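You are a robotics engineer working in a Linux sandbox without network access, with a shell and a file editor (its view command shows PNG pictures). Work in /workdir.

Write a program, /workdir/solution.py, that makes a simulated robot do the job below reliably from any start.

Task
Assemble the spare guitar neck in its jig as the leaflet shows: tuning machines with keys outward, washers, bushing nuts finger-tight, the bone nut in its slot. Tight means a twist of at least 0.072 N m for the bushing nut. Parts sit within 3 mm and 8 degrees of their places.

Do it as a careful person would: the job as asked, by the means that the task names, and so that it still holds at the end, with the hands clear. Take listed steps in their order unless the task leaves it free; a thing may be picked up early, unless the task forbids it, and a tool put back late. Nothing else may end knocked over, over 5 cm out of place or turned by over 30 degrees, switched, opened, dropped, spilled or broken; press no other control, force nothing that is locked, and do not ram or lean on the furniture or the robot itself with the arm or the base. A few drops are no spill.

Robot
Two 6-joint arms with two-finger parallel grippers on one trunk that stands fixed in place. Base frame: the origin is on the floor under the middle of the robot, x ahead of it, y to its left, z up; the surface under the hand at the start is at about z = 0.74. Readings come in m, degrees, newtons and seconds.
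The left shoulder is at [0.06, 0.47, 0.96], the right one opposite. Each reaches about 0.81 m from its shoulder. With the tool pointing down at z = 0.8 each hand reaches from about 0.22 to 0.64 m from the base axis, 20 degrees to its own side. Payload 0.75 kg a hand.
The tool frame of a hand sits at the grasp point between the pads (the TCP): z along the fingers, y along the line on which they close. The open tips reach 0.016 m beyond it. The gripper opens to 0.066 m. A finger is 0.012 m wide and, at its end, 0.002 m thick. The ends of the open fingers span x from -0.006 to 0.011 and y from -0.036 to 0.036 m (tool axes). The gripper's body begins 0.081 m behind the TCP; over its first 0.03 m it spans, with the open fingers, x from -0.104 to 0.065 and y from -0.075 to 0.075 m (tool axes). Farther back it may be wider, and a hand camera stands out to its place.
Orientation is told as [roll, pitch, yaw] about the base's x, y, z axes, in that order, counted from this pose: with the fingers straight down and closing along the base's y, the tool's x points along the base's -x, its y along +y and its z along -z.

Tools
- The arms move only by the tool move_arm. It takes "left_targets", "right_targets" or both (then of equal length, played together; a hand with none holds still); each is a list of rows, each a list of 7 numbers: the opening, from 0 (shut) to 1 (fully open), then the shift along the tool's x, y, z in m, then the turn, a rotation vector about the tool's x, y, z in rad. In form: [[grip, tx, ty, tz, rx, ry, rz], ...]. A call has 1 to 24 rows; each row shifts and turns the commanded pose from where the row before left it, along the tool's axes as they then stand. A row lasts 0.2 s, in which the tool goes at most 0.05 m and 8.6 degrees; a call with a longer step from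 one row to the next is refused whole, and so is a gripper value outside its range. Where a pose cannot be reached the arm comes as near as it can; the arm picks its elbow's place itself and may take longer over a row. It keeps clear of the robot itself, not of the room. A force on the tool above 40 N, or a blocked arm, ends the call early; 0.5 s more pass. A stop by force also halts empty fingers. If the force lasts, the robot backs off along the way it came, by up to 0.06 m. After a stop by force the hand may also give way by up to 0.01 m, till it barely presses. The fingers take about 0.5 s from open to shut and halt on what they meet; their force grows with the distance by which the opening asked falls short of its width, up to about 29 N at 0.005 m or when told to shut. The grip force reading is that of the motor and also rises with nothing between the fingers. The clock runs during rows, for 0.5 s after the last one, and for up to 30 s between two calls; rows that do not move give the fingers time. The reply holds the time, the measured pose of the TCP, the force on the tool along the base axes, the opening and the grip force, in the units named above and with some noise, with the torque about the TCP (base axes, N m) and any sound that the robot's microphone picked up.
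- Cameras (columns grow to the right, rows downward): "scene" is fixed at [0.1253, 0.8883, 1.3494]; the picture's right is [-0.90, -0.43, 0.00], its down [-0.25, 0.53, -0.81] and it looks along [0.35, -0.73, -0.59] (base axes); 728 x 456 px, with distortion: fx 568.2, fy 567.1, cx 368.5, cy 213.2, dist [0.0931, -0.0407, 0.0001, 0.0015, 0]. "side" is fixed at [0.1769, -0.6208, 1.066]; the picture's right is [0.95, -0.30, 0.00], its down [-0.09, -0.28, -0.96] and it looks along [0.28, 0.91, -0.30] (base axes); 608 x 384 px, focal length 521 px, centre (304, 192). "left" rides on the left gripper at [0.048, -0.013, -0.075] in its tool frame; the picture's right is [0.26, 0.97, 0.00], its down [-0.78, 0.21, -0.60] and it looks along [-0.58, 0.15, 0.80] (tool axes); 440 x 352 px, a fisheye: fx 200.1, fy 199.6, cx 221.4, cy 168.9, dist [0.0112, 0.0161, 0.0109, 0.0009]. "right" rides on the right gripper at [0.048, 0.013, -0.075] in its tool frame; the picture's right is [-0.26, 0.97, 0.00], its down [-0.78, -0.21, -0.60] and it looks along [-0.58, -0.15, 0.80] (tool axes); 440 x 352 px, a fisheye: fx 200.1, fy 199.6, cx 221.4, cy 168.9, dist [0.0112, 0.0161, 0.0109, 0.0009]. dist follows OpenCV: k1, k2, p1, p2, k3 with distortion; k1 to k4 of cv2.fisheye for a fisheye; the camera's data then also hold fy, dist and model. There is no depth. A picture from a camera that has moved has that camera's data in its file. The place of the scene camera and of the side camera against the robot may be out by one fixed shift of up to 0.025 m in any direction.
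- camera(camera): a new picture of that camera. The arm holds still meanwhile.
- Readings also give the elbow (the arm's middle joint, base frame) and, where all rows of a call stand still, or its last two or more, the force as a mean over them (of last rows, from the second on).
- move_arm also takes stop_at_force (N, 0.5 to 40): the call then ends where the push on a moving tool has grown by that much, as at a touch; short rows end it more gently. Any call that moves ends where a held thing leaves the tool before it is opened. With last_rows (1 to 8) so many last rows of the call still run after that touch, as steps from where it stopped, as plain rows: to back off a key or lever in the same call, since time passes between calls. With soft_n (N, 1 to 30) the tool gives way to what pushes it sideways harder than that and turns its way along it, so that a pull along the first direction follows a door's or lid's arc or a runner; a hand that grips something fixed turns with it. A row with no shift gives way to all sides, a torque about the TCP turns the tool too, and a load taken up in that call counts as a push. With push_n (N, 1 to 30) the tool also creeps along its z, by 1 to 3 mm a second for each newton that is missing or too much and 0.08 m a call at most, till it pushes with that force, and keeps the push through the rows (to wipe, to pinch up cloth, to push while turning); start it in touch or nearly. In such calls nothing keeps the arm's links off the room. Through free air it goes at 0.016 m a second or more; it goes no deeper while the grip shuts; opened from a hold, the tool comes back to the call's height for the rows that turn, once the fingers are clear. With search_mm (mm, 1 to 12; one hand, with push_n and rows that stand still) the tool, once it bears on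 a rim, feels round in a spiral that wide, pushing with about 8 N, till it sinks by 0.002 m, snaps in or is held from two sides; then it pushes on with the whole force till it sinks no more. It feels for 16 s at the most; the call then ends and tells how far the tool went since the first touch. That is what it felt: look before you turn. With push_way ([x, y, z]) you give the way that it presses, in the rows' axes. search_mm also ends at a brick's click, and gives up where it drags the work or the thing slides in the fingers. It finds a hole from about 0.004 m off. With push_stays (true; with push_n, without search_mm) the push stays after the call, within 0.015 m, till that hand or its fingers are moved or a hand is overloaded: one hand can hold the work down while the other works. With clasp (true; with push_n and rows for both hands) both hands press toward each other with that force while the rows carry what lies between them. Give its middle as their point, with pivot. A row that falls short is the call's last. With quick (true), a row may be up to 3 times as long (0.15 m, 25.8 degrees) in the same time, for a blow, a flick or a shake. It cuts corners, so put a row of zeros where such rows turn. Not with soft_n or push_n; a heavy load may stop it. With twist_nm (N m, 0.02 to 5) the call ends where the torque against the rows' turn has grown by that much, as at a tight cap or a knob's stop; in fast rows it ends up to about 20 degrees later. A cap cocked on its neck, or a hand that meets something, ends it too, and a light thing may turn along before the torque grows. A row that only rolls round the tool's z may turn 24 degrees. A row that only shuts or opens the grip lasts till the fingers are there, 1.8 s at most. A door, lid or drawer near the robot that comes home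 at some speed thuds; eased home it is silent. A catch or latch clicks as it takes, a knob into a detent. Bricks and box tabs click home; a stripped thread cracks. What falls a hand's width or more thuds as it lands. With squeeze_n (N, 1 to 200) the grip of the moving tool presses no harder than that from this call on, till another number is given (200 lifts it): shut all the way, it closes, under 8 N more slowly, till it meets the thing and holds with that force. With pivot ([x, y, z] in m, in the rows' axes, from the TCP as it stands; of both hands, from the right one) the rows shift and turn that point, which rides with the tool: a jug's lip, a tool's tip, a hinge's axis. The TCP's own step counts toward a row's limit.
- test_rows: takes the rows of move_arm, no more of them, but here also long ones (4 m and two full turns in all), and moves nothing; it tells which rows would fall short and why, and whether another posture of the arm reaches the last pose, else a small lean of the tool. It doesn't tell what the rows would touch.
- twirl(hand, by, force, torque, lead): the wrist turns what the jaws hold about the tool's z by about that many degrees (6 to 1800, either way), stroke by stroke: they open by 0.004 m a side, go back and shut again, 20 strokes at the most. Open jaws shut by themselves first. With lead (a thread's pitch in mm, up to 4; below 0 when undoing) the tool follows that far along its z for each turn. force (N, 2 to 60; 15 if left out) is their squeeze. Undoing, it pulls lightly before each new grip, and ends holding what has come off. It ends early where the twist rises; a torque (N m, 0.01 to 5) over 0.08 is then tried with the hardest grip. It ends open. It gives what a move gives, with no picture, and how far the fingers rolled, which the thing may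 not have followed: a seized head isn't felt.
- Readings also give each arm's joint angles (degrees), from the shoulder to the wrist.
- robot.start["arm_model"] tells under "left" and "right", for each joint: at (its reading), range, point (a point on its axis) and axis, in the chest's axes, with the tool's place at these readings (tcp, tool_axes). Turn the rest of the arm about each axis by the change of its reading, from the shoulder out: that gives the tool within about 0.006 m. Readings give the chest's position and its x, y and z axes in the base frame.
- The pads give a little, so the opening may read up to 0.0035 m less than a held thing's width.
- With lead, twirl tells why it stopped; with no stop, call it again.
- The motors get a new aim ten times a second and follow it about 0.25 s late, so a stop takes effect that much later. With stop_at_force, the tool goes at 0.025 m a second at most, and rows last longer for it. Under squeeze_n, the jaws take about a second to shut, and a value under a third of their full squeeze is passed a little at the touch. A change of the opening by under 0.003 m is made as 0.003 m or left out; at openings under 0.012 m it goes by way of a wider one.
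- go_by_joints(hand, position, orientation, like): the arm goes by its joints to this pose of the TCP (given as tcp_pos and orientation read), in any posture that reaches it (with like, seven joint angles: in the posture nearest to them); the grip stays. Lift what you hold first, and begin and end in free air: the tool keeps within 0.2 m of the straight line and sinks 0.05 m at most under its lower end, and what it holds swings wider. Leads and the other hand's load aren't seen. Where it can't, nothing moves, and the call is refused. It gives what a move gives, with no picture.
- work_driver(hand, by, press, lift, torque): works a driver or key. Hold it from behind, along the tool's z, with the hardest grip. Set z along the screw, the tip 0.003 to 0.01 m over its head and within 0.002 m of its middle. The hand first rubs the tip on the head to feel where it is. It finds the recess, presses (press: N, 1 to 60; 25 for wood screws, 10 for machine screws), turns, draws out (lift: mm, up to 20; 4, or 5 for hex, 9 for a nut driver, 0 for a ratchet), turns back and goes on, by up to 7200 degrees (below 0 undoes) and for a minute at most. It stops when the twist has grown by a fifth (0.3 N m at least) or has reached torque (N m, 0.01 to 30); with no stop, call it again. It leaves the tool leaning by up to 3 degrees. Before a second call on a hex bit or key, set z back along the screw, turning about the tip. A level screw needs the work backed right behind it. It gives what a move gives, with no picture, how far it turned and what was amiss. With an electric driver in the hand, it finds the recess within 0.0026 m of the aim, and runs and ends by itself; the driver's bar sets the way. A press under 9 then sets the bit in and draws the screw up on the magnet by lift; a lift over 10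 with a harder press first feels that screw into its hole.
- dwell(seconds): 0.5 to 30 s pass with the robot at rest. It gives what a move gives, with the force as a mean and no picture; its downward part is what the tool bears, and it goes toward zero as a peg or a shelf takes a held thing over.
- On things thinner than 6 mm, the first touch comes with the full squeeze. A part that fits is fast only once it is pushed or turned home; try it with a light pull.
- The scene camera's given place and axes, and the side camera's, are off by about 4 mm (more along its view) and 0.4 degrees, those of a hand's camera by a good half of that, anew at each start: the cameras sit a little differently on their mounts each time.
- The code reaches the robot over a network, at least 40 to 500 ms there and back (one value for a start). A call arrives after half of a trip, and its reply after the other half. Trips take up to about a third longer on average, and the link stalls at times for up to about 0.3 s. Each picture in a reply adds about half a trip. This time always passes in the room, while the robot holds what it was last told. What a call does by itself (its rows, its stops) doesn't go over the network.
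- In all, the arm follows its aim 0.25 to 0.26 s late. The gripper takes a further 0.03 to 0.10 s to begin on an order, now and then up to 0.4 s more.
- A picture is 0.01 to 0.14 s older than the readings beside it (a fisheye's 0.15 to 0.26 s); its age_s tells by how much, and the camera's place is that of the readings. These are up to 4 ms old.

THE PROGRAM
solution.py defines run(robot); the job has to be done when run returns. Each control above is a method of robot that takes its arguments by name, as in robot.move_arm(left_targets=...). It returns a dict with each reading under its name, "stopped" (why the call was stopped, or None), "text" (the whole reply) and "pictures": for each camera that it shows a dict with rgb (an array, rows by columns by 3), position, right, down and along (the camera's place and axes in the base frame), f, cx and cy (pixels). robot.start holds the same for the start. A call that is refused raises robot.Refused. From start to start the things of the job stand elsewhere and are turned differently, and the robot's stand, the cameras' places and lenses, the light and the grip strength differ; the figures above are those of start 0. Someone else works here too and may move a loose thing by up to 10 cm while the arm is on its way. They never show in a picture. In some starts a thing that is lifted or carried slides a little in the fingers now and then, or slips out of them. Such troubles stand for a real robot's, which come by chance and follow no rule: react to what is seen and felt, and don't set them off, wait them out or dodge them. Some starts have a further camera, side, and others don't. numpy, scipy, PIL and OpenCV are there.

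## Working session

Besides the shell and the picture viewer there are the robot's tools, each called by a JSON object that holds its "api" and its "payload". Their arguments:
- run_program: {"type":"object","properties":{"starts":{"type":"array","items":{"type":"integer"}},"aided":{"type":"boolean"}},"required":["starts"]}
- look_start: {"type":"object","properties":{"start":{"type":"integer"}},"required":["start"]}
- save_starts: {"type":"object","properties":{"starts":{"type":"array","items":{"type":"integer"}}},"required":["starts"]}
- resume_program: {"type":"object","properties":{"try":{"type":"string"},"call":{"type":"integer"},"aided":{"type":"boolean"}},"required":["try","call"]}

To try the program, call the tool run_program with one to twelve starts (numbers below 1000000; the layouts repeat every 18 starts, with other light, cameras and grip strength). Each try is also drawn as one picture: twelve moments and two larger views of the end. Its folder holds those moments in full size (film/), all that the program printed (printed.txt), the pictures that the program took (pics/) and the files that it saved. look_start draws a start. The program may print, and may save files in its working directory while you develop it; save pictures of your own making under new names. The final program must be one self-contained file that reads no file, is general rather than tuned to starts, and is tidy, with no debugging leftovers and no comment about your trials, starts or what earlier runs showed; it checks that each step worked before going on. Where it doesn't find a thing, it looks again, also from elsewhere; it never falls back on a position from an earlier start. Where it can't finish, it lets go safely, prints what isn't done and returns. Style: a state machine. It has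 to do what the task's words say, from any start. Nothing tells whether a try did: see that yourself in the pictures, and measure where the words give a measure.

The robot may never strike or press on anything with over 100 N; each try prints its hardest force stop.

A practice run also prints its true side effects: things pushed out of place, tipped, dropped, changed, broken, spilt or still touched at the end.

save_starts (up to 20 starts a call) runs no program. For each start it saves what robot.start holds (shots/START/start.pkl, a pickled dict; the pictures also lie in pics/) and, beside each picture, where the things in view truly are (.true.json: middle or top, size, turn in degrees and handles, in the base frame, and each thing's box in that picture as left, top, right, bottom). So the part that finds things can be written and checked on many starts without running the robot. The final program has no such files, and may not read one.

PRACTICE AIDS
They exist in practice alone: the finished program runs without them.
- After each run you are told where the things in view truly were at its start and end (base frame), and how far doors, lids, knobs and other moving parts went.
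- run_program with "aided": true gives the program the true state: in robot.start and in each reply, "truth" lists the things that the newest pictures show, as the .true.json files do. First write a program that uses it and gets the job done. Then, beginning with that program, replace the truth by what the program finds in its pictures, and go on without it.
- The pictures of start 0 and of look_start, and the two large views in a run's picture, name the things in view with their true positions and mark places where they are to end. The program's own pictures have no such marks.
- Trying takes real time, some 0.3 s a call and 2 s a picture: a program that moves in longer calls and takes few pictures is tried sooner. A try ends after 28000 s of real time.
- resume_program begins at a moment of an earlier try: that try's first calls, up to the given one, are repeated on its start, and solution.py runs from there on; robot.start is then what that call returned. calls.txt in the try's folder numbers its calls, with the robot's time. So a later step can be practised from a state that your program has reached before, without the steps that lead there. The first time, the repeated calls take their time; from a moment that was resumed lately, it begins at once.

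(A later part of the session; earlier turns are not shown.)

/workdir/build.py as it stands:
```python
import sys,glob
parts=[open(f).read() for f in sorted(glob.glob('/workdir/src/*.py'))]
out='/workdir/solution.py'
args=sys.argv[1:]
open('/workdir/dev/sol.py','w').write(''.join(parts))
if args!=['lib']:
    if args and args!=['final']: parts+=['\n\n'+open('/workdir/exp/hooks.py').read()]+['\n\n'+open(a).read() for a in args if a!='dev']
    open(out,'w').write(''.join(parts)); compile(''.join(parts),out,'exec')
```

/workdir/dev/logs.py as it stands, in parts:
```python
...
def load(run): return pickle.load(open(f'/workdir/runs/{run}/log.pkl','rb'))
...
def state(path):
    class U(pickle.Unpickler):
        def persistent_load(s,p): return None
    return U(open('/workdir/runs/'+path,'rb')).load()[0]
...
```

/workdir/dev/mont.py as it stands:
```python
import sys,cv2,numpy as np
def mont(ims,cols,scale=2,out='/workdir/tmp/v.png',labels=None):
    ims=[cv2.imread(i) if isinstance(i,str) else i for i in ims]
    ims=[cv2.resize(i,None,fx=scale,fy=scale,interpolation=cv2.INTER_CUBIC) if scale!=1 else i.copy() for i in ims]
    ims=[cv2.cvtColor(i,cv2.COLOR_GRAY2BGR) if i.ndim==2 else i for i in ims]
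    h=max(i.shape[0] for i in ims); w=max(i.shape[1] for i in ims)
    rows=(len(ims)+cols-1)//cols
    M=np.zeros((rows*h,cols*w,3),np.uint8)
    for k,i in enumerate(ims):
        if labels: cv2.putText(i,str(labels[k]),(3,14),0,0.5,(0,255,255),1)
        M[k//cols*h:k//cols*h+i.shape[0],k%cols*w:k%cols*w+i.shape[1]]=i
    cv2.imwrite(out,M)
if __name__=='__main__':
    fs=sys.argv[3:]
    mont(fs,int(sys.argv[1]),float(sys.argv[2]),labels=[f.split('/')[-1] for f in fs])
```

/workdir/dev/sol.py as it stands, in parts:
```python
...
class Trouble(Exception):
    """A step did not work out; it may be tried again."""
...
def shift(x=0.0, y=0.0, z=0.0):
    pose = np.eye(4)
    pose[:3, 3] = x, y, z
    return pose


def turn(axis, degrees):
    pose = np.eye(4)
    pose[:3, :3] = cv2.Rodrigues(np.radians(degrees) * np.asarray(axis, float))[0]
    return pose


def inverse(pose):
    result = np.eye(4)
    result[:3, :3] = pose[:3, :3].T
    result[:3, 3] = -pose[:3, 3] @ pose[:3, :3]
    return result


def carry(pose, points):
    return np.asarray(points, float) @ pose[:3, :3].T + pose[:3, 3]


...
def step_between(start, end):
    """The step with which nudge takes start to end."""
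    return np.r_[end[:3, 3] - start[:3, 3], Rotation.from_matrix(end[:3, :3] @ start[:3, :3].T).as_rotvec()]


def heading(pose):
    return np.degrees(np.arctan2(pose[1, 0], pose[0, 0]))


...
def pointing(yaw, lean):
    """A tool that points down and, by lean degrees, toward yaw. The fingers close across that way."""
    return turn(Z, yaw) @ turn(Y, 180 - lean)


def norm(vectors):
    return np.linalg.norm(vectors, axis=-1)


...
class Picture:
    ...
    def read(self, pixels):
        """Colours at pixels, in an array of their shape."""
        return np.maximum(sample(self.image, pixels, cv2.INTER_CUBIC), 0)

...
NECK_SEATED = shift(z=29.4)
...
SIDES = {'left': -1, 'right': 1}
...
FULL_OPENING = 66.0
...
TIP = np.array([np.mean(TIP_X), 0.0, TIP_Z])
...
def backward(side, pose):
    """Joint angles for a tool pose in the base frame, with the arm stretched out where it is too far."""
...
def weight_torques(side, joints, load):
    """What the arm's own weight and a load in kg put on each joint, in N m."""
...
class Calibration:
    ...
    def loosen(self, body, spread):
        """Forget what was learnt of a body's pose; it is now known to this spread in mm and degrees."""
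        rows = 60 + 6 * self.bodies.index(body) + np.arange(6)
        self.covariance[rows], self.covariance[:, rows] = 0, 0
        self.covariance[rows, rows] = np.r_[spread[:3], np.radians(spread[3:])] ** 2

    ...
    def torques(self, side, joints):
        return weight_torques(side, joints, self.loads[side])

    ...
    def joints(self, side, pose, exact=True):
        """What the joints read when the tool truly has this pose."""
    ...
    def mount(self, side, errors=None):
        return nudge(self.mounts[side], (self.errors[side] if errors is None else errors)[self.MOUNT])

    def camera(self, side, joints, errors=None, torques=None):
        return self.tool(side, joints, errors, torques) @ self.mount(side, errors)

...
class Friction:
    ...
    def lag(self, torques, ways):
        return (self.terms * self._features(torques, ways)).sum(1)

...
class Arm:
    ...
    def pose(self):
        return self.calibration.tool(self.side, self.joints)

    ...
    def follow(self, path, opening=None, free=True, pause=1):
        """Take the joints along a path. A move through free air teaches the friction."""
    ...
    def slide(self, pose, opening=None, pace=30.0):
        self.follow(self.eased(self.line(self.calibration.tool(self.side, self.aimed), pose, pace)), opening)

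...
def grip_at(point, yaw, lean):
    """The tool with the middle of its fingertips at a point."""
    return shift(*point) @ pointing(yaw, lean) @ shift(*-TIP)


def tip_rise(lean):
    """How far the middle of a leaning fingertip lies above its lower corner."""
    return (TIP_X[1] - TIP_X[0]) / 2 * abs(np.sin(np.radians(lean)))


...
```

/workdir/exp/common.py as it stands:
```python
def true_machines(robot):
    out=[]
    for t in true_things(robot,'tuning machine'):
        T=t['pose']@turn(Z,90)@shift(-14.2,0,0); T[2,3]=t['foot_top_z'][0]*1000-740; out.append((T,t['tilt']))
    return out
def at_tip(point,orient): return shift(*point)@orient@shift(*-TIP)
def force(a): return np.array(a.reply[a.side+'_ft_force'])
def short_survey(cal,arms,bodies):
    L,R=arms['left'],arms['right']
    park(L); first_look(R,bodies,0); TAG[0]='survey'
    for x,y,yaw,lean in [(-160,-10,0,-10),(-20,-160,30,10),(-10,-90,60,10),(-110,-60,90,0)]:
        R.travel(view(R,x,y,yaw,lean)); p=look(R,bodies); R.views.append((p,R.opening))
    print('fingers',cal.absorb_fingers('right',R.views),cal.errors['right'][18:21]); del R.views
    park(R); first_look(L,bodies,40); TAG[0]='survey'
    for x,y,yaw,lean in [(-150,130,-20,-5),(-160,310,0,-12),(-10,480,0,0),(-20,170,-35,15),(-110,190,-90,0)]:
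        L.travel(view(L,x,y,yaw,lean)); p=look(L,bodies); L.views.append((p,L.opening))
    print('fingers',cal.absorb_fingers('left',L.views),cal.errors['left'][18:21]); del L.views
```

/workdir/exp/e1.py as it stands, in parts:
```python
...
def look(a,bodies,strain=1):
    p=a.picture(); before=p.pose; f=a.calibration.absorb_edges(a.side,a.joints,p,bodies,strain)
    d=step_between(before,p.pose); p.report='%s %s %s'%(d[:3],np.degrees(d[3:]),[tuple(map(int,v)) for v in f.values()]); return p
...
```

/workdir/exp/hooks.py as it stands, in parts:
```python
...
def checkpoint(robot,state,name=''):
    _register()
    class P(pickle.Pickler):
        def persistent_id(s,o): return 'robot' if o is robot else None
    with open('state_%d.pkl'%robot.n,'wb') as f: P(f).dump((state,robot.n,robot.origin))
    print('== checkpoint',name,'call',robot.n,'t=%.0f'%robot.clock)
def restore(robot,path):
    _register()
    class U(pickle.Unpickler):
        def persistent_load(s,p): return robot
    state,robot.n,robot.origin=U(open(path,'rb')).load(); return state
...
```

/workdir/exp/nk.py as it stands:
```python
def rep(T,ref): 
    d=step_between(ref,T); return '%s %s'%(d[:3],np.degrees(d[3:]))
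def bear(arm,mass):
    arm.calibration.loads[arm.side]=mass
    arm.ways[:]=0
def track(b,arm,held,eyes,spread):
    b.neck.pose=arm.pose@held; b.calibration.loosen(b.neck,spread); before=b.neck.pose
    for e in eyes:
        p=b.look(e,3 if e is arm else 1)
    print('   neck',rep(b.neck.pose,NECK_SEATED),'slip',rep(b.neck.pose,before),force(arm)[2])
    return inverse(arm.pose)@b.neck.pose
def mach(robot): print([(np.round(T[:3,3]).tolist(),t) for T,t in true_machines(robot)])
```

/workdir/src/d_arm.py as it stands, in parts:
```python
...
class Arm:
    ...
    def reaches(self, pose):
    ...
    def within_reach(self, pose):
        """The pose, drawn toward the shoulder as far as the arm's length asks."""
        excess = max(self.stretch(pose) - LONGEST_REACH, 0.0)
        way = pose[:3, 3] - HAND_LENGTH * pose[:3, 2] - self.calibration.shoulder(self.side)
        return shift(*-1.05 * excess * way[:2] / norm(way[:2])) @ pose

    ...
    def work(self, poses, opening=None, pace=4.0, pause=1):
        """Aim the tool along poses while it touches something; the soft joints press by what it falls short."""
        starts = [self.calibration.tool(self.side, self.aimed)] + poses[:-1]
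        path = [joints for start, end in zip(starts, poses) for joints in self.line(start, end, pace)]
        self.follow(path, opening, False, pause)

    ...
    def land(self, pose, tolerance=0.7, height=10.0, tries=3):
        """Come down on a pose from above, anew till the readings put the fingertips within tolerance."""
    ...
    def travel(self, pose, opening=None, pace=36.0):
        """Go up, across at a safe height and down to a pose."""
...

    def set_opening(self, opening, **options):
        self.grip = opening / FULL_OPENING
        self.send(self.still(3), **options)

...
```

View /workdir/tmp/v.png

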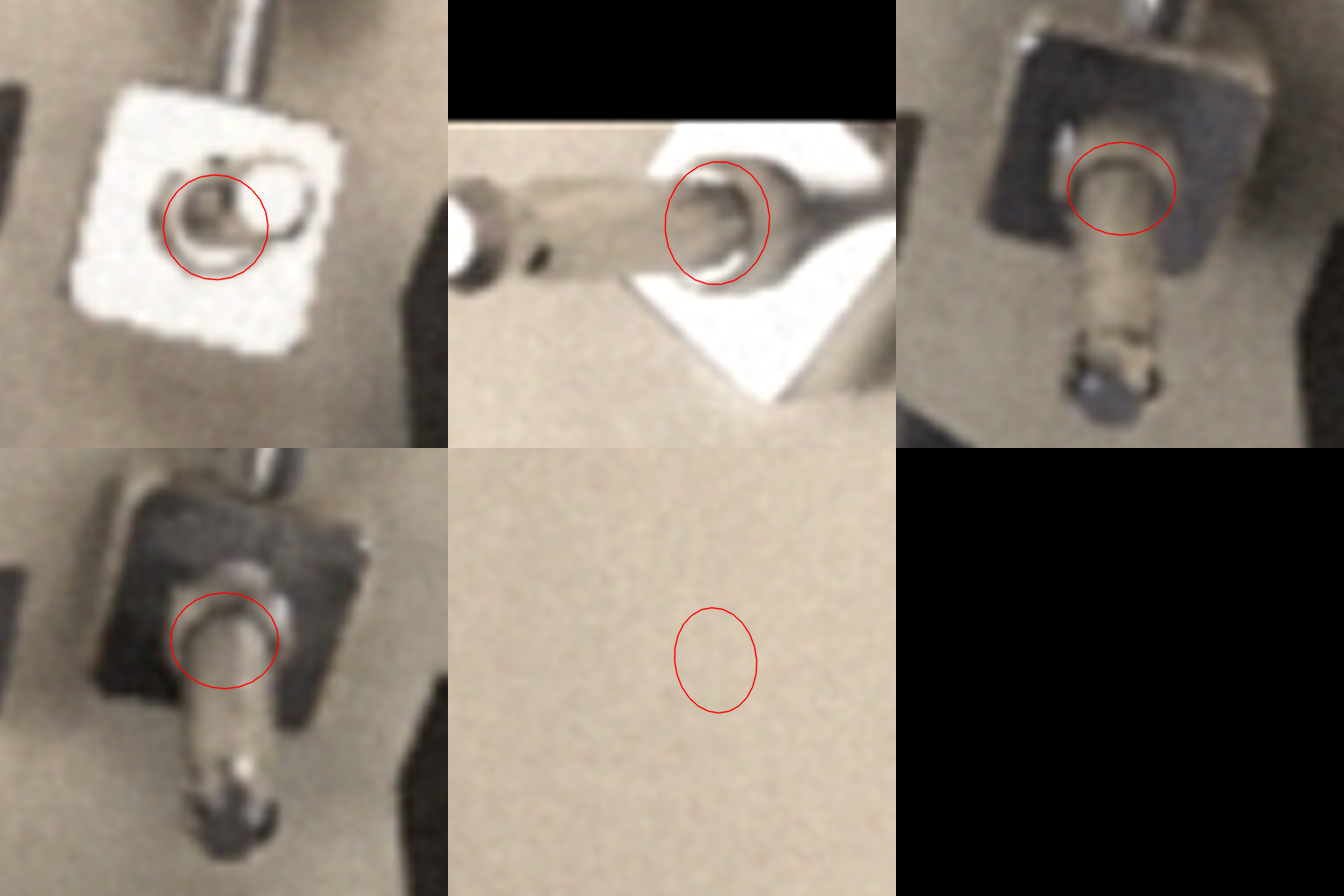

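```bash
cd /workdir; cat > tmp/a.py <<'E'
import sys; sys.path.insert(0,'dev')
from logs import *
log=load('021_start0')
b,held=state('020_start0/state_263.pkl')
ref=NECK_SEATED@inverse(held); j0=b.calibration.joints('left',ref)
for e in log:
    if e['kind']=='move_arm':
        d=step_between(ref,e['pose']); print(d[:3],np.degrees(d[3:]),np.degrees(e['joints']-j0),np.degrees(e['joints']-backward('left',e['command'])),e['ways'].astype(int))
print(np.degrees(b.left.friction.terms), b.calibration.torques('left',j0))
E
python3 tmp/a.py
```

```text
[-0.88 -0.84  3.97] [0.13 0.45 0.05] [-0.12 -0.33 -0.3   0.4   0.9  -0.83] [-0.46  2.1   1.28  0.74  0.73 -0.41] [ 1 -1 -1  1  1 -1]
[-1.29 -0.75  3.27] [0.03 0.36 0.09] [-0.1  -0.37 -0.02  0.19  0.59 -0.59] [-0.55  2.34 -0.06  0.95  0.81 -1.26] [ 1 -1  1 -1 -1  1]
[-1.39 -0.77  3.17] [-0.36 -0.02  0.05] [-0.02 -0.55  0.49 -0.44  0.01  0.21] [ 0.28  2.31  0.15  0.32  0.45 -0.46] [-1 -1  1 -1 -1  1]
[-1.29 -0.78  3.07] [-0.36 -0.11  0.09] [-0.03 -0.58  0.56 -0.46 -0.14  0.23] [ 0.38  0.22  1.84 -0.05 -0.08  0.64] [-1  1 -1  1  1 -1]
[-1.01 -0.86  3.07] [-0.28  0.72 -0.08] [ 0.06 -0.09 -0.42 -0.17  1.15 -0.26] [-0.32  0.41  1.45  0.11  0.84  0.16] [ 1  1 -1  1  1 -1]
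[-1.39 -0.77  3.17] [-0.26  0.07 -0.1 ] [-0.03 -0.48  0.31 -0.27  0.24  0.13] [-0.59  2.29  0.16  0.52  0.46 -0.67] [ 1 -1  1 -1 -1  1]
[-1.49 -0.77  3.27] [-0.25 -0.29 -0.13] [-0.08 -0.67  0.66 -0.32 -0.24  0.37] [ 0.26  2.33  0.03  0.46  0.35 -0.44] [-1 -1  1 -1 -1  1]
[-1.3  -0.98  3.07] [-0.26  0.07 -0.1 ] [-0.05 -0.44  0.26 -0.26  0.24  0.11] [0.47 0.31 1.64 0.12 0.3  0.66] [-1  1 -1  1  1 -1]
[-1.01 -1.06  2.87] [ 0.12  0.91 -0.26] [-0.07  0.08 -0.85  0.43  1.58 -0.77] [-0.49  0.44  1.33  0.65  1.12 -0.22] [ 1  1 -1  1  1 -1]
[-1.5  -0.98  3.07] [-0.16  0.08 -0.3 ] [-0.08 -0.43  0.19 -0.11  0.36  0.14] [-0.75  2.39 -0.06  0.7   0.58 -0.8 ] [ 1 -1  1 -1 -1  1]
[-1.69 -1.02  3.37] [-0.55 -0.48 -0.26] [-0.03 -0.77  0.93 -0.78 -0.49  0.96] [ 0.35  2.38 -0.01  0.18  0.25  0.95] [-1 -1  1 -1 -1 -1]
[-1.1  -1.18  2.77] [ 0.03  0.64 -0.14] [-0.09 -0.08 -0.48  0.24  1.08 -0.58] [0.53 0.62 1.01 0.61 1.14 0.1 ] [-1  1 -1  1  1 -1]
[-0.82 -1.08  2.58] [ 0.12  1.1  -0.34] [-0.03  0.25 -1.12  0.45  1.88 -0.79] [-0.49  0.46  1.36  0.62  1.27 -0.11] [ 1  1 -1  1  1 -1]
[-1.31 -0.92  2.88] [-0.36  0.08 -0.4 ] [ 0.01 -0.36  0.17 -0.39  0.39  0.52] [-0.78  2.51 -0.19  0.44  0.62 -0.56] [ 1 -1  1 -1 -1  1]
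[-2.6  -0.83  3.38] [-0.35 -0.48 -0.26] [-0.11 -0.91  1.15 -0.55 -0.58  0.77] [ 0.3   2.38 -0.1   0.48  0.3   0.69] [-1 -1  1 -1 -1 -1]
[-0.8  -1.39  2.57] [ 0.34  0.46 -0.07] [-0.24 -0.1  -0.49  0.65  0.87 -0.99] [ 0.5   0.54  1.09  1.    0.93 -0.18] [-1  1 -1  1  1 -1]
[-0.9  -1.3   2.57] [ 0.14  0.45 -0.07] [-0.16 -0.13 -0.37  0.35  0.81 -0.7 ] [-0.45  2.52 -0.27  0.71  0.87 -1.17] [ 1 -1  1  1  1  1]
[[-0.02  0.   -0.26  0.  ]
 [ 0.11  0.16 -0.09 -0.07]
 [ 0.14  0.11 -0.45 -0.01]
 [ 0.04  0.89 -0.04 -0.21]
 [ 0.04  0.62 -0.08 -0.08]
 [-0.05  0.65 -0.34 -0.01]] [ 0.   10.74  4.42  0.56 -0.01 -0.  ]
```

```bash
cd /workdir; cat > exp/n4.py <<'E'
def jiggle(arm,start,end,count,size,phase):
    first,last=(arm.calibration.joints(arm.side,T) for T in(start,end))
    path=[]
    for k in range(1,count+1):
        j=first+(last-first)*k/count; a=size*(k<count)
        j[0]+=a/670*np.sin(2*np.pi*(k+phase)/17); j[5]+=a/225*np.sin(2*np.pi*(k+phase)/6)
        path.append(j)
    arm.follow(path,free=False)
def experiment(robot):
    b,held=restore(robot,'/workdir/runs/019_start0/state_232.pkl'); cal=b.calibration
    L,R,neck=b.left,b.right,b.neck; TAG[0]='neck'
    def tool(z,pitch=2.5): return shift(z=z)@NECK_SEATED@turn(X,pitch)@inverse(held)
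    for z in(42,36,36,36,36,36):
        L.slide(tool(z),pace=5)
        held=track(b,L,held,[R],(1,1,1,.3,.3,.3))
        if z<40 and norm(neck.pose[:2,3])<1. and abs(heading(neck.pose))<.3: break
    for z in(20,9):
        L.slide(tool(z),pace=4)
        held=track(b,L,held,[R],(1,1,1,.3,.3,.3))
    checkpoint(robot,(b,held),'low')
    for i,(z0,z1) in enumerate([(8,4),(4,1),(1,-2),(-2,-4)]):
        jiggle(L,tool(z0),tool(z1),23,1.8,23*i)
        track(b,L,held,[R],(1,1,3,1.,.3,.3))
    mach(robot)
    robot.camera(camera='side')
    checkpoint(robot,(b,held),'down')
E
python3 build.py exp/e1.py exp/common.py exp/nk.py exp/n4.py
```

```text
(no output)
```

{"api": "resume_program", "payload": {"try": "019_start0", "call": 232, "aided": true}}

```text
start 0: the program ran to its end; ended at 526 s after 25 calls; force stops 0; side effects: nk neck is still touched; picture: runs/022_start0/film.png
truly, at the start (base frame, m): guitar neck middle [0.633, 0.215, 0.775], turned -90.0 degrees; tuning machine middle [0.39, 0.483, 0.76], turned 97.0 degrees; washer middle [0.383, 0.117, 0.749], turned -96.0 degrees; tuning machine middle [0.358, 0.346, 0.76], turned -98.0 degrees; washer middle [0.375, 0.076, 0.749], turned -71.0 degrees; tuning machine middle [0.436, 0.217, 0.76], turned 27.0 degrees; washer middle [0.403, 0.043, 0.757], turned -90.0 degrees; tuning machine middle [0.403, 0.398, 0.76], turned -80.0 degrees; washer middle [0.403, 0.007, 0.757], turned -90.0 degrees; tuning machine middle [0.433, 0.559, 0.76], turned -110.0 degrees; washer middle [0.363, -0.029, 0.749], turned -91.0 degrees; tuning machine middle [0.347, 0.27, 0.76], turned -62.0 degrees; washer middle [0.403, -0.065, 0.757], turned -90.0 degrees; bone nut middle [0.383, -0.103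, 0.76], turned -90.0 degrees; bushing nut middle [0.364, 0.44, 0.746], turned 124.0 degrees; bushing nut middle [0.604, 0.255, 0.746], turned -33.0 degrees
truly, at the end (base frame, m): guitar neck middle [0.518, 0.215, 0.784], turned -90.0 degrees; tuning machine middle [0.48, -0.065, 0.78], turned 89.0 degrees; washer middle [0.383, 0.117, 0.749], turned -96.0 degrees; tuning machine middle [0.554, -0.065, 0.78], turned -91.0 degrees; washer middle [0.375, 0.076, 0.749], turned -71.0 degrees; tuning machine middle [0.554, 0.015, 0.78], turned -90.0 degrees; washer middle [0.403, 0.043, 0.757], turned -90.0 degrees; tuning machine middle [0.48, 0.015, 0.78], turned 89.0 degrees; washer middle [0.403, 0.007, 0.757], turned -90.0 degrees; tuning machine middle [0.48, -0.025, 0.78], turned 89.0 degrees; washer middle [0.363, -0.029, 0.749], turned -91.0 degrees; tuning machine middle [0.554, -0.025, 0.78], turned -90.0 degrees; washer middle [0.403, -0.065, 0.757], turned -90.0 degrees; bone nut middle [0.383, -0.103, 0.76], turned -90.0 degrees; bushing nut middle [0.364, 0.44, 0.746], turned 124.0 degrees; bushing nut middle [0.604, 0.255, 0.746], turned -33.0 degrees
   neck [-1.49  0.01 40.17] [2.46 0.35 0.07] slip [ 1.03 -0.4   1.91] [-0.1  -0.11  0.1 ] -11.2
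   neck [-0.09  1.03 34.63] [ 2.65 -0.22  0.06] slip [-0.25  0.08  0.5 ] [-0.13 -0.02  0.16] -2.1
   neck [-2.58 -0.06 34.43] [ 2.44 -0.    0.09] slip [-0.32 -0.7   0.24] [-0.2  -0.07  0.25] -3.4
   neck [-1.38  0.04 34.1 ] [2.55 0.23 0.03] slip [0.45 0.21 0.62] [-0.09 -0.05  0.15] -3.4
   neck [ 1.5  -0.51 40.66] [ 2.19 -0.13  0.22] slip [0.28 0.31 2.27] [-0.26 -0.17  0.2 ] -9.2
   neck [ 0.7  -0.49 33.28] [ 2.62 -0.12  0.16] slip [-0.78 -0.06  0.01] [ 0.03 -0.01 -0.05] -2.1
   neck [-0.2   1.03 18.16] [2.37 0.17 0.42] slip [ 0.1  -0.13  0.48] [-0.14  0.    0.09] -1.4
   neck [0.04 0.45 7.33] [2.42 0.1  0.  ] slip [0.52 0.06 0.33] [-0.05  0.02  0.05] -2.3
== checkpoint low call 248 t=500
   neck [-0.36  0.29  6.74] [1.58 0.4  0.25] slip [ 0.85 -0.45  5.55] [-1.03  0.01  0.17] -2.3
   neck [0.27 0.5  4.31] [1.45 0.47 0.58] slip [ 1.03 -0.66  6.46] [-1.06 -0.03  0.13] -3.4
   neck [1.05 0.97 4.44] [1.15 0.55 0.73] slip [ 1.1  -0.78  8.59] [-1.36 -0.05  0.23] -1.6
   neck [0.22 0.85 2.07] [1.31 0.47 0.67] slip [ 0.93 -0.19  8.16] [-1.2  -0.04  0.23] -1.6
[([-23.0, -40.0, 20.0], 0), ([23.0, -40.0, 20.0], 0), ([23.0, 40.0, 20.0], 0), ([-23.0, 40.0, 20.0], 0), ([-23.0, 0.0, 20.0], 1), ([23.0, 0.0, 20.0], 0)]
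== checkpoint down call 257 t=525
```

```bash
cd /workdir; cat > tmp/a.py <<'E'
import sys; sys.path.insert(0,'dev')
from logs import *
b0=state('018_start0/state_211.pkl'); fr=b0.left.friction
print(np.degrees(fr.terms))
for run in ('019_start0','022_start0'):
  log=load(run); prev=None
  for e in log:
    if e['kind'] in('move_arm','go_by_joints') and e.get('side')=='left':
        m=.45*(e['n']>221)
        tq=weight_torques('left',e['joints'],m); lag=e['joints']-backward('left',e['command'])
        print(e['n'],np.degrees(lag),'res',np.degrees(lag-fr.lag(tq,e['ways'])),'mv',np.degrees(e['joints']-prev) if prev is not None else '',e['ways'].astype(int)); prev=e['joints']
E
python3 tmp/a.py
```

```text
[[ 0.01  0.   -0.23  0.  ]
 [-0.17  0.16 -0.17 -0.08]
 [ 0.15  0.11 -0.41 -0.02]
 [ 0.03  0.92 -0.05 -0.25]
 [ 0.02  0.6  -0.09 -0.08]
 [ 0.01  0.65 -0.32 -0.01]]
212 [-0.4   0.97  0.29  0.44 -0.03 -0.36] res [-0.19  0.45  0.19 -0.07 -0.19 -0.05] mv  [ 1  1  1 -1 -1  1]
217 [-0.32  1.24 -0.25  0.4   0.73 -0.57] res [-0.1   0.71 -0.35 -0.11  0.58 -0.26] mv [ 0.14  2.77  0.44 -0.47 -2.43  1.62] [ 1  1  1 -1 -1  1]
219 [0.38 0.72 0.98 0.05 0.1  0.42] res [ 0.13  0.2  -0.11 -0.17  0.13  0.09] mv [-0.26  0.06 -1.01  1.52  0.22 -0.8 ] [-1  1 -1  1  1 -1]
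220 [-0.34  0.87 -0.41  0.51  0.48 -0.39] res [-0.12  0.35 -0.5   0.01  0.33 -0.08] mv [ 0.25  0.67  1.04 -1.6  -1.6   1.6 ] [ 1  1  1 -1 -1  1]
221 [-0.21  0.91  0.69 -0.1  -0.44  0.24] res [ 0.01  0.39  0.6  -0.61 -0.58  0.54] mv [ 0.13  0.04  1.1  -0.61 -0.92  0.62] [ 1  1  1 -1 -1  1]
222 [-0.21  3.26  0.98  0.38 -0.24  0.26] res [-0.22  0.2   0.23 -0.09 -0.23 -0.07] mv [-0.   -1.1   0.28  0.33  0.77 -0.64] [ 0 -1  0  1  1 -1]
225 [0.37 3.09 0.3  0.46 0.74 0.27] res [ 0.12  0.03 -0.99 -0.02  0.73 -0.06] mv [-0.01 -1.84 -5.26  1.21  6.52 -2.99] [-1 -1 -1  1  1 -1]
228 [ 0.27  2.95  0.24  0.7   0.07 -0.37] res [ 0.02  0.47  0.07 -0.1  -0.04 -0.06] mv [ -3.83 -26.68  53.53  -5.02 -24.9    9.19] [-1 -1  1 -1 -1  1]
233 [0.37 1.22 0.91 0.33 0.52 0.2 ] res [ 0.12  0.67 -0.28 -0.04  0.4  -0.13] mv [-0.18  0.7  -0.2   0.82 -0.65 -0.47] [-1  1 -1  1 -1 -1]
235 [0.41 2.83 0.96 0.29 0.33 0.17] res [ 0.16  0.33 -0.23 -0.08  0.2  -0.16] mv [-0.04  0.03 -0.3   0.27 -0.15 -0.03] [-1 -1 -1  1 -1 -1]
233 [ 0.26  2.89  1.39  0.14 -0.07  0.43] res [ 0.01  0.4   0.19 -0.22 -0.04  0.1 ] mv  [-1 -1 -1  1  1 -1]
235 [ 0.26  0.89  1.13  0.44  0.11 -0.4 ] res [ 0.01  0.34 -0.07  0.1  -0.05 -0.09] mv [ 0.    0.53 -0.07  0.31 -0.82  0.35] [-1  1 -1  1 -1  1]
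237 [ 0.22  0.78  1.52  0.7  -0.19 -0.29] res [-0.02  0.23  0.33 -0.01 -0.16  0.02] mv [-0.04  0.08 -0.04 -0.07  0.28  0.11] [-1  1 -1 -1  1  1]
239 [-0.37  1.04  1.16  0.29  0.06  0.32] res [-0.15  0.49 -0.04 -0.05  0.09 -0.02] mv [ 0.03  0.51 -1.    0.33  0.81 -0.24] [ 1  1 -1  1  1 -1]
241 [-0.31  2.82  0.59  0.44  0.64  0.06] res [-0.09  0.3  -0.61  0.09  0.67 -0.27] mv [ 0.03 -0.01 -0.81  0.15  0.58 -0.25] [ 1 -1 -1  1  1 -1]
243 [ 0.18  1.14  0.61  0.29  0.09 -0.05] res [-0.07  0.58 -0.59 -0.06  0.12 -0.38] mv [-0.15  0.58  0.02  0.31 -0.54 -0.11] [-1  1 -1  1  1 -1]
245 [-0.24  0.88  0.7   0.44 -0.24 -0.38] res [-0.02  0.33  0.53 -0.26 -0.38 -0.07] mv [ 0.19  1.37  1.01 -0.88 -1.91  1.23] [ 1  1  1 -1 -1  1]
247 [ 0.31  1.17  1.14  0.25 -0.04 -0.12] res [ 0.06  0.61 -0.04 -0.45 -0.17  0.19] mv [-0.03  1.51 -0.53 -0.19 -0.79  0.89] [-1  1 -1 -1 -1  1]
249 [ 0.27  1.18  0.32  0.53  0.1  -0.38] res [ 0.03  0.62  0.16 -0.15 -0.03 -0.07] mv [-0.07  0.46  0.25 -0.02 -0.42  0.  ] [-1  1  1 -1 -1  1]
251 [-0.22  1.05  0.8   0.28 -0.25  0.24] res [ 0.    0.48  0.65 -0.4  -0.38 -0.09] mv [ 0.04  0.19  0.53 -0.38 -0.69  0.15] [ 1  1  1 -1 -1 -1]
253 [-0.12  1.02  0.67  0.33  0.03  0.13] res [ 0.1   0.45  0.52 -0.35 -0.1  -0.2 ] mv [ 0.1   0.3  -0.13 -0.07 -0.06  0.1 ] [ 1  1  1 -1 -1 -1]
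255 [ 0.3   0.96  0.8   0.24 -0.11  0.14] res [ 0.06  0.39  0.65 -0.44 -0.24 -0.19] mv [-0.1   0.16  0.13 -0.09 -0.36  0.15] [-1  1  1 -1 -1 -1]
```

```bash
cd /workdir
python3 - <<'E'
s=open('/workdir/src/d_arm.py').read()
s=s.replace('''    def set_opening(self''','''    def bear(self, mass):
        """From now on the hand carries this mass in kg."""
        self.calibration.loads[self.side] = mass
        self.ways = np.zeros(6)

    def overlook(self, x, y, height, yaw, lean):
        """Take the camera to a place, or as near as the arm reaches."""
        tool = pointing(yaw, lean)
        self.travel(self.within_reach(shift(*(x, y, height) - (tool @ self.calibration.mount(self.side))[:3, 3]) @ tool),
                    FULL_OPENING)

    def set_opening(self''')
open('/workdir/src/d_arm.py','w').write(s)
E
cat > src/h_neck.py <<'E'


# ---------------------------------------------------------------- the neck

NECK_MASS, NECK_BALANCE, HEEL = 0.45, 262.0, np.array([0.0, 535.0, 0.0])
COLLAR_HEIGHT = 4.2


def sight_neck(bench, arms, spread):
    """Correct the neck's pose from these arms' pictures."""
    neck, expected = bench.neck, bench.neck.pose
    for widening in (1, 3):
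        neck.pose = expected
        bench.calibration.loosen(neck, widening * np.array(spread))
        fits = [bench.look(arm).fits.get(neck, (0, 1)) for arm in arms]
        print('   neck', step_between(NECK_SEATED, neck.pose)[:3], np.degrees(step_between(NECK_SEATED, neck.pose)[3:]), np.ravel(fits))
        if all(fitting > max(20, 0.4 * due) for fitting, due in fits):
            return
    raise Trouble('the neck is not where it was')


def neck_in_hand(bench, held, arms, spread):
    bench.neck.pose = bench.left.pose @ held
    sight_neck(bench, arms, spread)
    return inverse(bench.left.pose) @ bench.neck.pose


def neck_heights(neck):
    """How far the last pair of holes and the heel lie above their places."""
    return carry(neck.pose, [(0, 40, 0), HEEL])[:, 2] - NECK_SEATED[2, 3]


def grasp_neck(bench):
    """Take the neck where it balances, with the right hand's camera over the pockets; returns its pose in the hand."""
    arm, neck = bench.left, bench.neck
    for lean in range(12, 46, 2):
        grasp = grip_at((0, NECK_BALANCE, 1 + tip_rise(lean)), -90, lean)
        if all(arm.reaches(shift(6, -6) @ pose @ grasp) for pose in (neck.pose, NECK_SEATED)):
            break
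    else:
        raise Trouble('the neck is out of reach')
    arm.travel(shift(z=45) @ neck.pose @ grasp, FULL_OPENING)
    bench.right.overlook(0, -10, 225, 45, 5)
    sight_neck(bench, bench.arms, (3, 3, 1, 0.3, 0.3, 0.5))
    arm.land(neck.pose @ grasp, 1.5)
    arm.set_opening(0)
    if not 38 < arm.opening < 50:
        raise Trouble('the fingers have missed the neck')
    arm.bear(NECK_MASS)
    return inverse(arm.pose) @ neck.pose


def neck_aim(height, pitch):
    return shift(z=height) @ NECK_SEATED @ turn(X, pitch)


def carry_neck(bench, held):
    """Bring the neck over the jig and lower it, headstock first, till the posts stand through their holes."""
    arm, start = bench.left, bench.neck.pose
    for pose in (shift(z=12) @ start, shift(z=72 - start[2, 3]) @ start, neck_aim(44, 1.5)):
        arm.slide(pose @ inverse(held), pace=12)
        held = neck_in_hand(bench, held, bench.arms, (2, 2, 2, 1.5, 1.5, 0.5))
    for _ in range(6):
        arm.slide(neck_aim(36, 1.5) @ inverse(held), pace=4)
        held = neck_in_hand(bench, held, [bench.right], (1, 1, 1, 0.3, 0.3, 0.3))
        if norm(bench.neck.pose[:2, 3]) < 1.6:
            break
        arm.slide(neck_aim(44, 1.5) @ inverse(held), pace=8)
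    for height in (20, 9):
        arm.slide(neck_aim(height, 1.5) @ inverse(held), pace=4)
        held = neck_in_hand(bench, held, [bench.right], (1, 1, 3, 0.6, 0.3, 0.3))
        if neck_heights(bench.neck)[0] > height + 8:
            raise Trouble('the headstock lies on top of a post')
    return held


def jiggle(arm, goal, beat):
    """Go to a pose while the first and the last joint, which leave the height alone, sweep the headstock about."""
    first, last = arm.aimed, arm.calibration.joints(arm.side, goal)
    steps = np.arange(1, 24)
    path = first + (last - first) * np.minimum(steps / 12, 1)[:, None]
    path[:-1, 0] += np.radians(0.16) * np.sin(2 * np.pi * (steps[:-1] + beat) / 17)
    path[:-1, 5] += np.radians(0.46) * np.sin(2 * np.pi * (steps[:-1] + beat) / 6)
    arm.follow(list(path), free=False)


def seat_neck(bench, held):
    """With the heel in the air and the headstock resting lightly, work the holes over the machines' collars."""
    arm, neck = bench.left, bench.neck
    for attempt in range(10):
        nose = neck.pose[2, 3] - NECK_SEATED[2, 3] - 6
        jiggle(arm, neck_aim(nose, np.degrees((7 - nose) / NECK_BALANCE)) @ inverse(held), 23 * attempt)
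        held = neck_in_hand(bench, held, [bench.right], (1, 1, 3, 1, 0.3, 0.3))
        if neck_heights(neck)[0] < COLLAR_HEIGHT - 1.5:
            break
    arm.work([neck_aim(-2, 0.7) @ inverse(held), neck_aim(-3, 0.2) @ inverse(held)], pace=2)
    neck.pose = arm.pose @ held
    arm.bear(0.0)
    arm.work([arm.pose])
    arm.set_opening(FULL_OPENING)
    arm.slide(shift(z=45) @ arm.pose)
    sight_neck(bench, bench.arms, (1, 1, 3, 0.6, 0.5, 0.3))
E
cat > exp/n5.py <<'E'
def experiment(robot):
    b=restore(robot,'/workdir/runs/018_start0/state_211.pkl'); cal=b.calibration; cal.loads={s:0. for s in SIDES}
    TAG[0]='neck'
    held=grasp_neck(b); print('grasped')
    held=carry_neck(b,held); print('carried')
    seat_neck(b,held); print(neck_heights(b.neck)); mach(robot)
    checkpoint(robot,b,'neck')
E
python3 build.py exp/e1.py exp/common.py exp/nk.py exp/n5.py
```

```text
(no output)
```

{"api": "resume_program", "payload": {"try": "018_start0", "call": 211, "aided": true}}

```text
start 0: the program ran to its end; ended at 506 s after 33 calls; force stops 0; side effects: none; picture: runs/023_start0/film.png
truly, at the start (base frame, m): guitar neck middle [0.633, 0.215, 0.775], turned -90.0 degrees; tuning machine middle [0.39, 0.483, 0.76], turned 97.0 degrees; washer middle [0.383, 0.117, 0.749], turned -96.0 degrees; tuning machine middle [0.358, 0.346, 0.76], turned -98.0 degrees; washer middle [0.375, 0.076, 0.749], turned -71.0 degrees; tuning machine middle [0.436, 0.217, 0.76], turned 27.0 degrees; washer middle [0.403, 0.043, 0.757], turned -90.0 degrees; tuning machine middle [0.403, 0.398, 0.76], turned -80.0 degrees; washer middle [0.403, 0.007, 0.757], turned -90.0 degrees; tuning machine middle [0.433, 0.559, 0.76], turned -110.0 degrees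; washer middle [0.363, -0.029, 0.749], turned -91.0 degrees; tuning machine middle [0.347, 0.27, 0.76], turned -62.0 degrees; washer middle [0.403, -0.065, 0.757], turned -90.0 degrees; bone nut middle [0.383, -0.103, 0.76], turned -90.0 degrees; bushing nut middle [0.364, 0.44, 0.746], turned 124.0 degrees; bushing nut middle [0.604, 0.255, 0.746], turned -33.0 degrees
truly, at the end (base frame, m): guitar neck middle [0.518, 0.215, 0.783], turned -90.0 degrees; tuning machine middle [0.48, -0.065, 0.78], turned 90.0 degrees; washer middle [0.383, 0.117, 0.749], turned -96.0 degrees; tuning machine middle [0.554, -0.065, 0.78], turned -90.0 degrees; washer middle [0.375, 0.076, 0.749], turned -71.0 degrees; tuning machine middle [0.554, 0.015, 0.78], turned -90.0 degrees; washer middle [0.403, 0.043, 0.757], turned -90.0 degrees; tuning machine middle [0.48, 0.015, 0.78], turned 89.0 degrees; washer middle [0.403, 0.007, 0.757], turned -90.0 degrees; tuning machine middle [0.48, -0.025, 0.78], turned 89.0 degrees; washer middle [0.363, -0.029, 0.749], turned -91.0 degrees; tuning machine middle [0.554, -0.025, 0.78], turned -90.0 degrees; washer middle [0.403, -0.065, 0.757], turned -90.0 degrees; bone nut middle [0.383, -0.103, 0.76], turned -90.0 degrees; bushing nut middle [0.364, 0.44, 0.746], turned 124.0 degrees; bushing nut middle [0.604, 0.255, 0.746], turned -33.0 degrees
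   neck [115.61  -1.75  -7.29] [ 0.07  0.   -0.24] [103 109  58 100]
grasped
   neck [113.23   0.85   0.08] [-0.03  0.7   0.33] [ 90  99  54 101]
   neck [112.72  -0.86  37.3 ] [ 0.38  0.13 -0.71] [ 82 102  54  98]
   neck [-3.1   2.15 39.55] [ 1.66  1.36 -0.25] [81 97 68 96]
   neck [-0.46  0.69 32.56] [1.33 0.31 0.32] [52 74]
   neck [-1.06 -0.27 19.52] [1.28 0.09 0.09] [66 78]
   neck [-2.34 -0.31  8.78] [ 1.33  0.48 -0.01] [49 73]
carried
   neck [-0.68  0.45  3.05] [0.15 0.47 0.4 ] [42 70]
   neck [ 0.25 -0.04  1.43] [1.29 0.61 0.22] [38 72]
   neck [ 0.32 -0.06  2.1 ] [-0.05  0.14 -0.11] [81 95 43 73]
[2.06 1.62]
[([-23.0, -40.0, 20.0], 0), ([23.0, -40.0, 20.0], 0), ([23.0, 40.0, 20.0], 0), ([-23.0, 40.0, 20.0], 0), ([-23.0, 0.0, 20.0], 0), ([23.0, 0.0, 20.0], 0)]
== checkpoint neck call 244 t=504
```

```bash
cd /workdir; cat > tmp/a.py <<'E'
import sys; sys.path.insert(0,'dev')
from logs import *
import json,collections
S=collections.defaultdict(collections.Counter)
for s in range(18):
    for t in json.load(open(f'shots/{s}/pics/000_scene.true.json'))['things'] if isinstance(json.load(open(f'shots/{s}/pics/000_scene.true.json')),dict) else json.load(open(f'shots/{s}/pics/000_scene.true.json')):
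        S[t['name']][(t['centre'][2],tuple(t['foot_top_z']),tuple(t['size']))]+=1
for k,v in S.items(): print(k,v.most_common(5))
log=load('023_start0')
for t in log[-1]['reply']['truth']: print(t)
E
python3 tmp/a.py
```

```text
guitar neck [((0.775, (0.762, 0.787), (0.661, 0.078, 0.025)), 18)]
tuning machine [((0.76, (0.74, 0.781), (0.022, 0.048, 0.041)), 108)]
washer [((0.749, (0.748, 0.75), (0.016, 0.016, 0.002)), 69), ((0.757, (0.756, 0.758), (0.016, 0.016, 0.002)), 27), ((0.753, (0.747, 0.759), (0.016, 0.016, 0.002)), 5), ((0.753, (0.748, 0.759), (0.016, 0.016, 0.002)), 2), ((0.754, (0.748, 0.759), (0.016, 0.016, 0.002)), 1)]
bone nut [((0.76, (0.755, 0.764), (0.005, 0.042, 0.01)), 18)]
bushing nut [((0.746, (0.74, 0.752), (0.013, 0.011, 0.012)), 33), ((0.754, (0.748, 0.76), (0.013, 0.011, 0.012)), 3)]
{'name': 'guitar neck', 'centre': [0.518, 0.215, 0.783], 'size': [0.661, 0.078, 0.025], 'yaw': -90.0, 'tilt': 0, 'foot_top_z': [0.771, 0.796]}
{'name': 'tuning machine', 'centre': [0.48, -0.065, 0.78], 'size': [0.022, 0.048, 0.041], 'yaw': 90.0, 'tilt': 0, 'foot_top_z': [0.76, 0.801]}
{'name': 'washer', 'centre': [0.383, 0.117, 0.749], 'size': [0.016, 0.016, 0.002], 'yaw': -96.0, 'tilt': 0, 'foot_top_z': [0.748, 0.75]}
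{'name': 'tuning machine', 'centre': [0.554, -0.065, 0.78], 'size': [0.022, 0.048, 0.041], 'yaw': -90.0, 'tilt': 0, 'foot_top_z': [0.76, 0.801]}
{'name': 'washer', 'centre': [0.375, 0.076, 0.749], 'size': [0.016, 0.016, 0.002], 'yaw': -71.0, 'tilt': 0, 'foot_top_z': [0.748, 0.75]}
{'name': 'tuning machine', 'centre': [0.554, 0.015, 0.78], 'size': [0.022, 0.048, 0.041], 'yaw': -90.0, 'tilt': 0, 'foot_top_z': [0.76, 0.801]}
{'name': 'washer', 'centre': [0.403, 0.043, 0.757], 'size': [0.016, 0.016, 0.002], 'yaw': -90.0, 'tilt': 0, 'foot_top_z': [0.756, 0.758]}
{'name': 'tuning machine', 'centre': [0.48, 0.015, 0.78], 'size': [0.022, 0.048, 0.041], 'yaw': 89.0, 'tilt': 0, 'foot_top_z': [0.76, 0.801]}
{'name': 'washer', 'centre': [0.403, 0.007, 0.757], 'size': [0.016, 0.016, 0.002], 'yaw': -90.0, 'tilt': 0, 'foot_top_z': [0.756, 0.758]}
{'name': 'tuning machine', 'centre': [0.48, -0.025, 0.78], 'size': [0.022, 0.048, 0.041], 'yaw': 89.0, 'tilt': 0, 'foot_top_z': [0.76, 0.801]}
{'name': 'washer', 'centre': [0.363, -0.029, 0.749], 'size': [0.016, 0.016, 0.002], 'yaw': -91.0, 'tilt': 0, 'foot_top_z': [0.748, 0.75]}
{'name': 'tuning machine', 'centre': [0.554, -0.025, 0.78], 'size': [0.022, 0.048, 0.041], 'yaw': -90.0, 'tilt': 0, 'foot_top_z': [0.76, 0.801]}
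{'name': 'washer', 'centre': [0.403, -0.065, 0.757], 'size': [0.016, 0.016, 0.002], 'yaw': -90.0, 'tilt': 0, 'foot_top_z': [0.756, 0.758]}
{'name': 'bone nut', 'centre': [0.383, -0.103, 0.76], 'size': [0.005, 0.042, 0.01], 'yaw': -90.0, 'tilt': 0, 'foot_top_z': [0.755, 0.764]}
{'name': 'bushing nut', 'centre': [0.364, 0.44, 0.746], 'size': [0.013, 0.011, 0.012], 'yaw': 124.0, 'tilt': 0, 'foot_top_z': [0.74, 0.752]}
{'name': 'bushing nut', 'centre': [0.604, 0.255, 0.746], 'size': [0.013, 0.011, 0.012], 'yaw': -33.0, 'tilt': 0, 'foot_top_z': [0.74, 0.752]}
```

```bash
cd /workdir; ls runs/023_start0/film; python3 - <<'E'
import cv2
im=cv2.imread('/workdir/runs/023_start0/film.png'); print(im.shape)
E
```

```text
00_443s.png
01_443s.png
02_467s.png
03_467s.png
04_467s.png
05_467s.png
06_496s.png
07_496s.png
08_496s.png
09_496s.png
10_506s.png
11_506s.png
(1000, 1280, 3)
```

```bash
cd /workdir; cat > tmp/a.py <<'E'
import sys; sys.path.insert(0,'dev')
from logs import *
for run in('019_start0','020_start0','022_start0','023_start0'):
    log=load(run); print(run); last=None
    for e in log:
        if 'pose' in e and e['kind']!='camera' and e['side']=='left': last=e['pose']
        if e['kind']=='camera' and e['args']['camera']=='right':
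            t=[t for t in e['reply'].get('truth',[]) if t['name']=='guitar neck']
            if t and last is not None: print(e['n'],t[0]['centre'],t[0]['foot_top_z'],t[0]['tilt'],carry(last,TIP),e['pose'][:3,3])
E
python3 tmp/a.py; grep -h "neck \[" runs/022_start0/printed.txt | cut -c1-60
```

```text
019_start0
215 [0.633, 0.215, 0.775] [0.762, 0.787] 0 [113.86 248.47  64.44] [-65.83 -68.32 223.95]
224 [0.632, 0.216, 0.784] [0.77, 0.799] 0 [114.86 250.15  29.72] [-65.57 -68.22 223.73]
227 [0.634, 0.216, 0.83] [0.816, 0.843] 0 [117.51 250.62  74.31] [-65.24 -68.19 223.67]
230 [0.515, 0.215, 0.821] [0.804, 0.838] 1 [ -2.14 250.21  67.11] [-65.1  -68.2  223.51]
234 [0.516, 0.216, 0.815] [0.801, 0.828] 1 [ -1.15 251.57  60.98] [-65.05 -68.22 223.44]
236 [0.518, 0.215, 0.816] [0.803, 0.829] 0 [  1.02 251.41  61.88] [-65.01 -68.24 223.37]
020_start0
234 [0.516, 0.215, 0.811] [0.798, 0.825] 0 [ -1.27 250.9   58.06] [-65.04 -68.2  223.44]
236 [0.516, 0.215, 0.814] [0.799, 0.829] 1 [ -1.03 250.98  60.28] [-65.05 -68.21 223.34]
238 [0.517, 0.216, 0.815] [0.798, 0.831] 1 [ -0.13 251.3   61.1 ] [-64.95 -68.18 223.26]
240 [0.518, 0.216, 0.814] [0.799, 0.829] 1 [  1.01 252.02  60.08] [-64.94 -68.19 223.19]
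242 [0.52, 0.215, 0.816] [0.8, 0.832] 1 [  2.9  250.88  62.57] [-64.87 -68.27 223.05]
244 [0.52, 0.215, 0.813] [0.798, 0.829] 1 [  3.09 251.38  59.64] [-64.89 -68.31 222.95]
246 [0.52, 0.215, 0.814] [0.799, 0.829] 1 [  2.98 251.38  59.73] [-64.89 -68.33 222.86]
248 [0.519, 0.215, 0.814] [0.799, 0.83] 1 [  2.34 251.21  60.63] [-64.86 -68.38 222.74]
250 [0.52, 0.215, 0.809] [0.793, 0.826] 1 [  2.64 250.57  55.33] [-64.78 -68.39 222.67]
252 [0.518, 0.216, 0.802] [0.786, 0.818] 1 [  0.56 251.64  48.44] [-64.76 -68.41 222.64]
254 [0.518, 0.215, 0.794] [0.779, 0.81] 1 [  0.83 251.46  40.92] [-64.75 -68.43 222.62]
256 [0.518, 0.215, 0.787] [0.773, 0.8] 1 [  0.71 251.31  32.92] [-64.74 -68.43 222.63]
258 [0.518, 0.215, 0.784] [0.771, 0.797] 1 [  0.5  251.01  30.12] [-64.72 -68.46 222.65]
260 [0.518, 0.215, 0.784] [0.771, 0.797] 1 [  0.9  250.71  29.94] [-64.72 -68.49 222.68]
262 [0.518, 0.215, 0.784] [0.771, 0.796] 0 [  0.8  250.58  29.24] [-64.74 -68.5  222.7 ]
022_start0
234 [0.515, 0.215, 0.831] [0.808, 0.854] 2 [ -2.39 250.8   77.42] [-65.07 -68.19 223.36]
236 [0.517, 0.215, 0.826] [0.802, 0.85] 2 [ -0.03 251.67  72.79] [-64.98 -68.23 223.31]
238 [0.516, 0.215, 0.825] [0.802, 0.849] 2 [ -1.21 251.28  72.32] [-64.93 -68.18 223.3 ]
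240 [0.518, 0.215, 0.825] [0.801, 0.849] 2 [  0.52 251.14  72.22] [-64.96 -68.19 223.22]
242 [0.521, 0.214, 0.829] [0.807, 0.852] 2 [  3.19 250.3   76.11] [-64.91 -68.29 222.99]
244 [0.52, 0.214, 0.824] [0.799, 0.848] 2 [  3.17 250.32  70.47] [-64.85 -68.3  222.92]
246 [0.518, 0.215, 0.807] [0.784, 0.831] 2 [  1.43 252.    54.38] [-64.83 -68.33 222.8 ]
248 [0.52, 0.215, 0.797] [0.774, 0.82] 2 [  3.2  251.33  43.65] [-64.84 -68.34 222.7 ]
250 [0.518, 0.215, 0.792] [0.776, 0.808] 1 [  1.6  251.59  38.35] [-64.88 -68.33 222.58]
252 [0.518, 0.215, 0.788] [0.774, 0.802] 1 [  0.47 252.05  34.55] [-64.92 -68.32 222.47]
254 [0.518, 0.216, 0.786] [0.771, 0.802] 1 [  0.93 252.64  32.55] [-64.98 -68.32 222.36]
256 [0.518, 0.215, 0.784] [0.771, 0.798] 1 [  0.55 251.93  30.64] [-65.08 -68.33 222.32]
023_start0
216 [0.633, 0.215, 0.775] [0.762, 0.787] 0 [115.1  260.97  67.34] [-66.08 -68.11 224.46]
222 [0.629, 0.216, 0.784] [0.769, 0.798] 1 [111.94 260.88  29.92] [-65.72 -67.97 224.33]
225 [0.632, 0.215, 0.821] [0.806, 0.836] 1 [115.11 259.09  72.63] [-65.56 -67.97 224.3 ]
228 [0.515, 0.216, 0.828] [0.804, 0.851] 2 [ -1.45 261.21  79.78] [-65.46 -68.02 224.06]
230 [0.516, 0.215, 0.82] [0.798, 0.842] 2 [ -1.07 260.1   71.9 ] [-65.46 -68.05 223.97]
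232 [0.517, 0.214, 0.807] [0.784, 0.83] 2 [ -0.27 258.97  59.32] [-65.45 -68.07 223.9 ]
234 [0.516, 0.214, 0.796] [0.774, 0.819] 2 [ -0.54 259.3   48.75] [-65.44 -68.06 223.85]
236 [0.516, 0.215, 0.785] [0.771, 0.799] 0 [ -0.89 260.31  36.9 ] [-65.45 -68.07 223.76]
238 [0.517, 0.215, 0.786] [0.771, 0.801] 0 [  0.4  260.39  37.54] [-65.48 -68.04 223.64]
244 [0.518, 0.215, 0.783] [0.771, 0.796] 0 [  1.62 260.45  80.7 ] [-65.42 -68.08 223.6 ]
   neck [-1.49  0.01 40.17] [2.46 0.35 0.07] slip [ 1.03 -0.
   neck [-0.09  1.03 34.63] [ 2.65 -0.22  0.06] slip [-0.25 
   neck [-2.58 -0.06 34.43] [ 2.44 -0.    0.09] slip [-0.32 
   neck [-1.38  0.04 34.1 ] [2.55 0.23 0.03] slip [0.45 0.21
   neck [ 1.5  -0.51 40.66] [ 2.19 -0.13  0.22] slip [0.28 0
   neck [ 0.7  -0.49 33.28] [ 2.62 -0.12  0.16] slip [-0.78 
   neck [-0.2   1.03 18.16] [2.37 0.17 0.42] slip [ 0.1  -0.
   neck [0.04 0.45 7.33] [2.42 0.1  0.  ] slip [0.52 0.06 0.
   neck [-0.36  0.29  6.74] [1.58 0.4  0.25] slip [ 0.85 -0.
   neck [0.27 0.5  4.31] [1.45 0.47 0.58] slip [ 1.03 -0.66 
   neck [1.05 0.97 4.44] [1.15 0.55 0.73] slip [ 1.1  -0.78 
   neck [0.22 0.85 2.07] [1.31 0.47 0.67] slip [ 0.93 -0.19 
```

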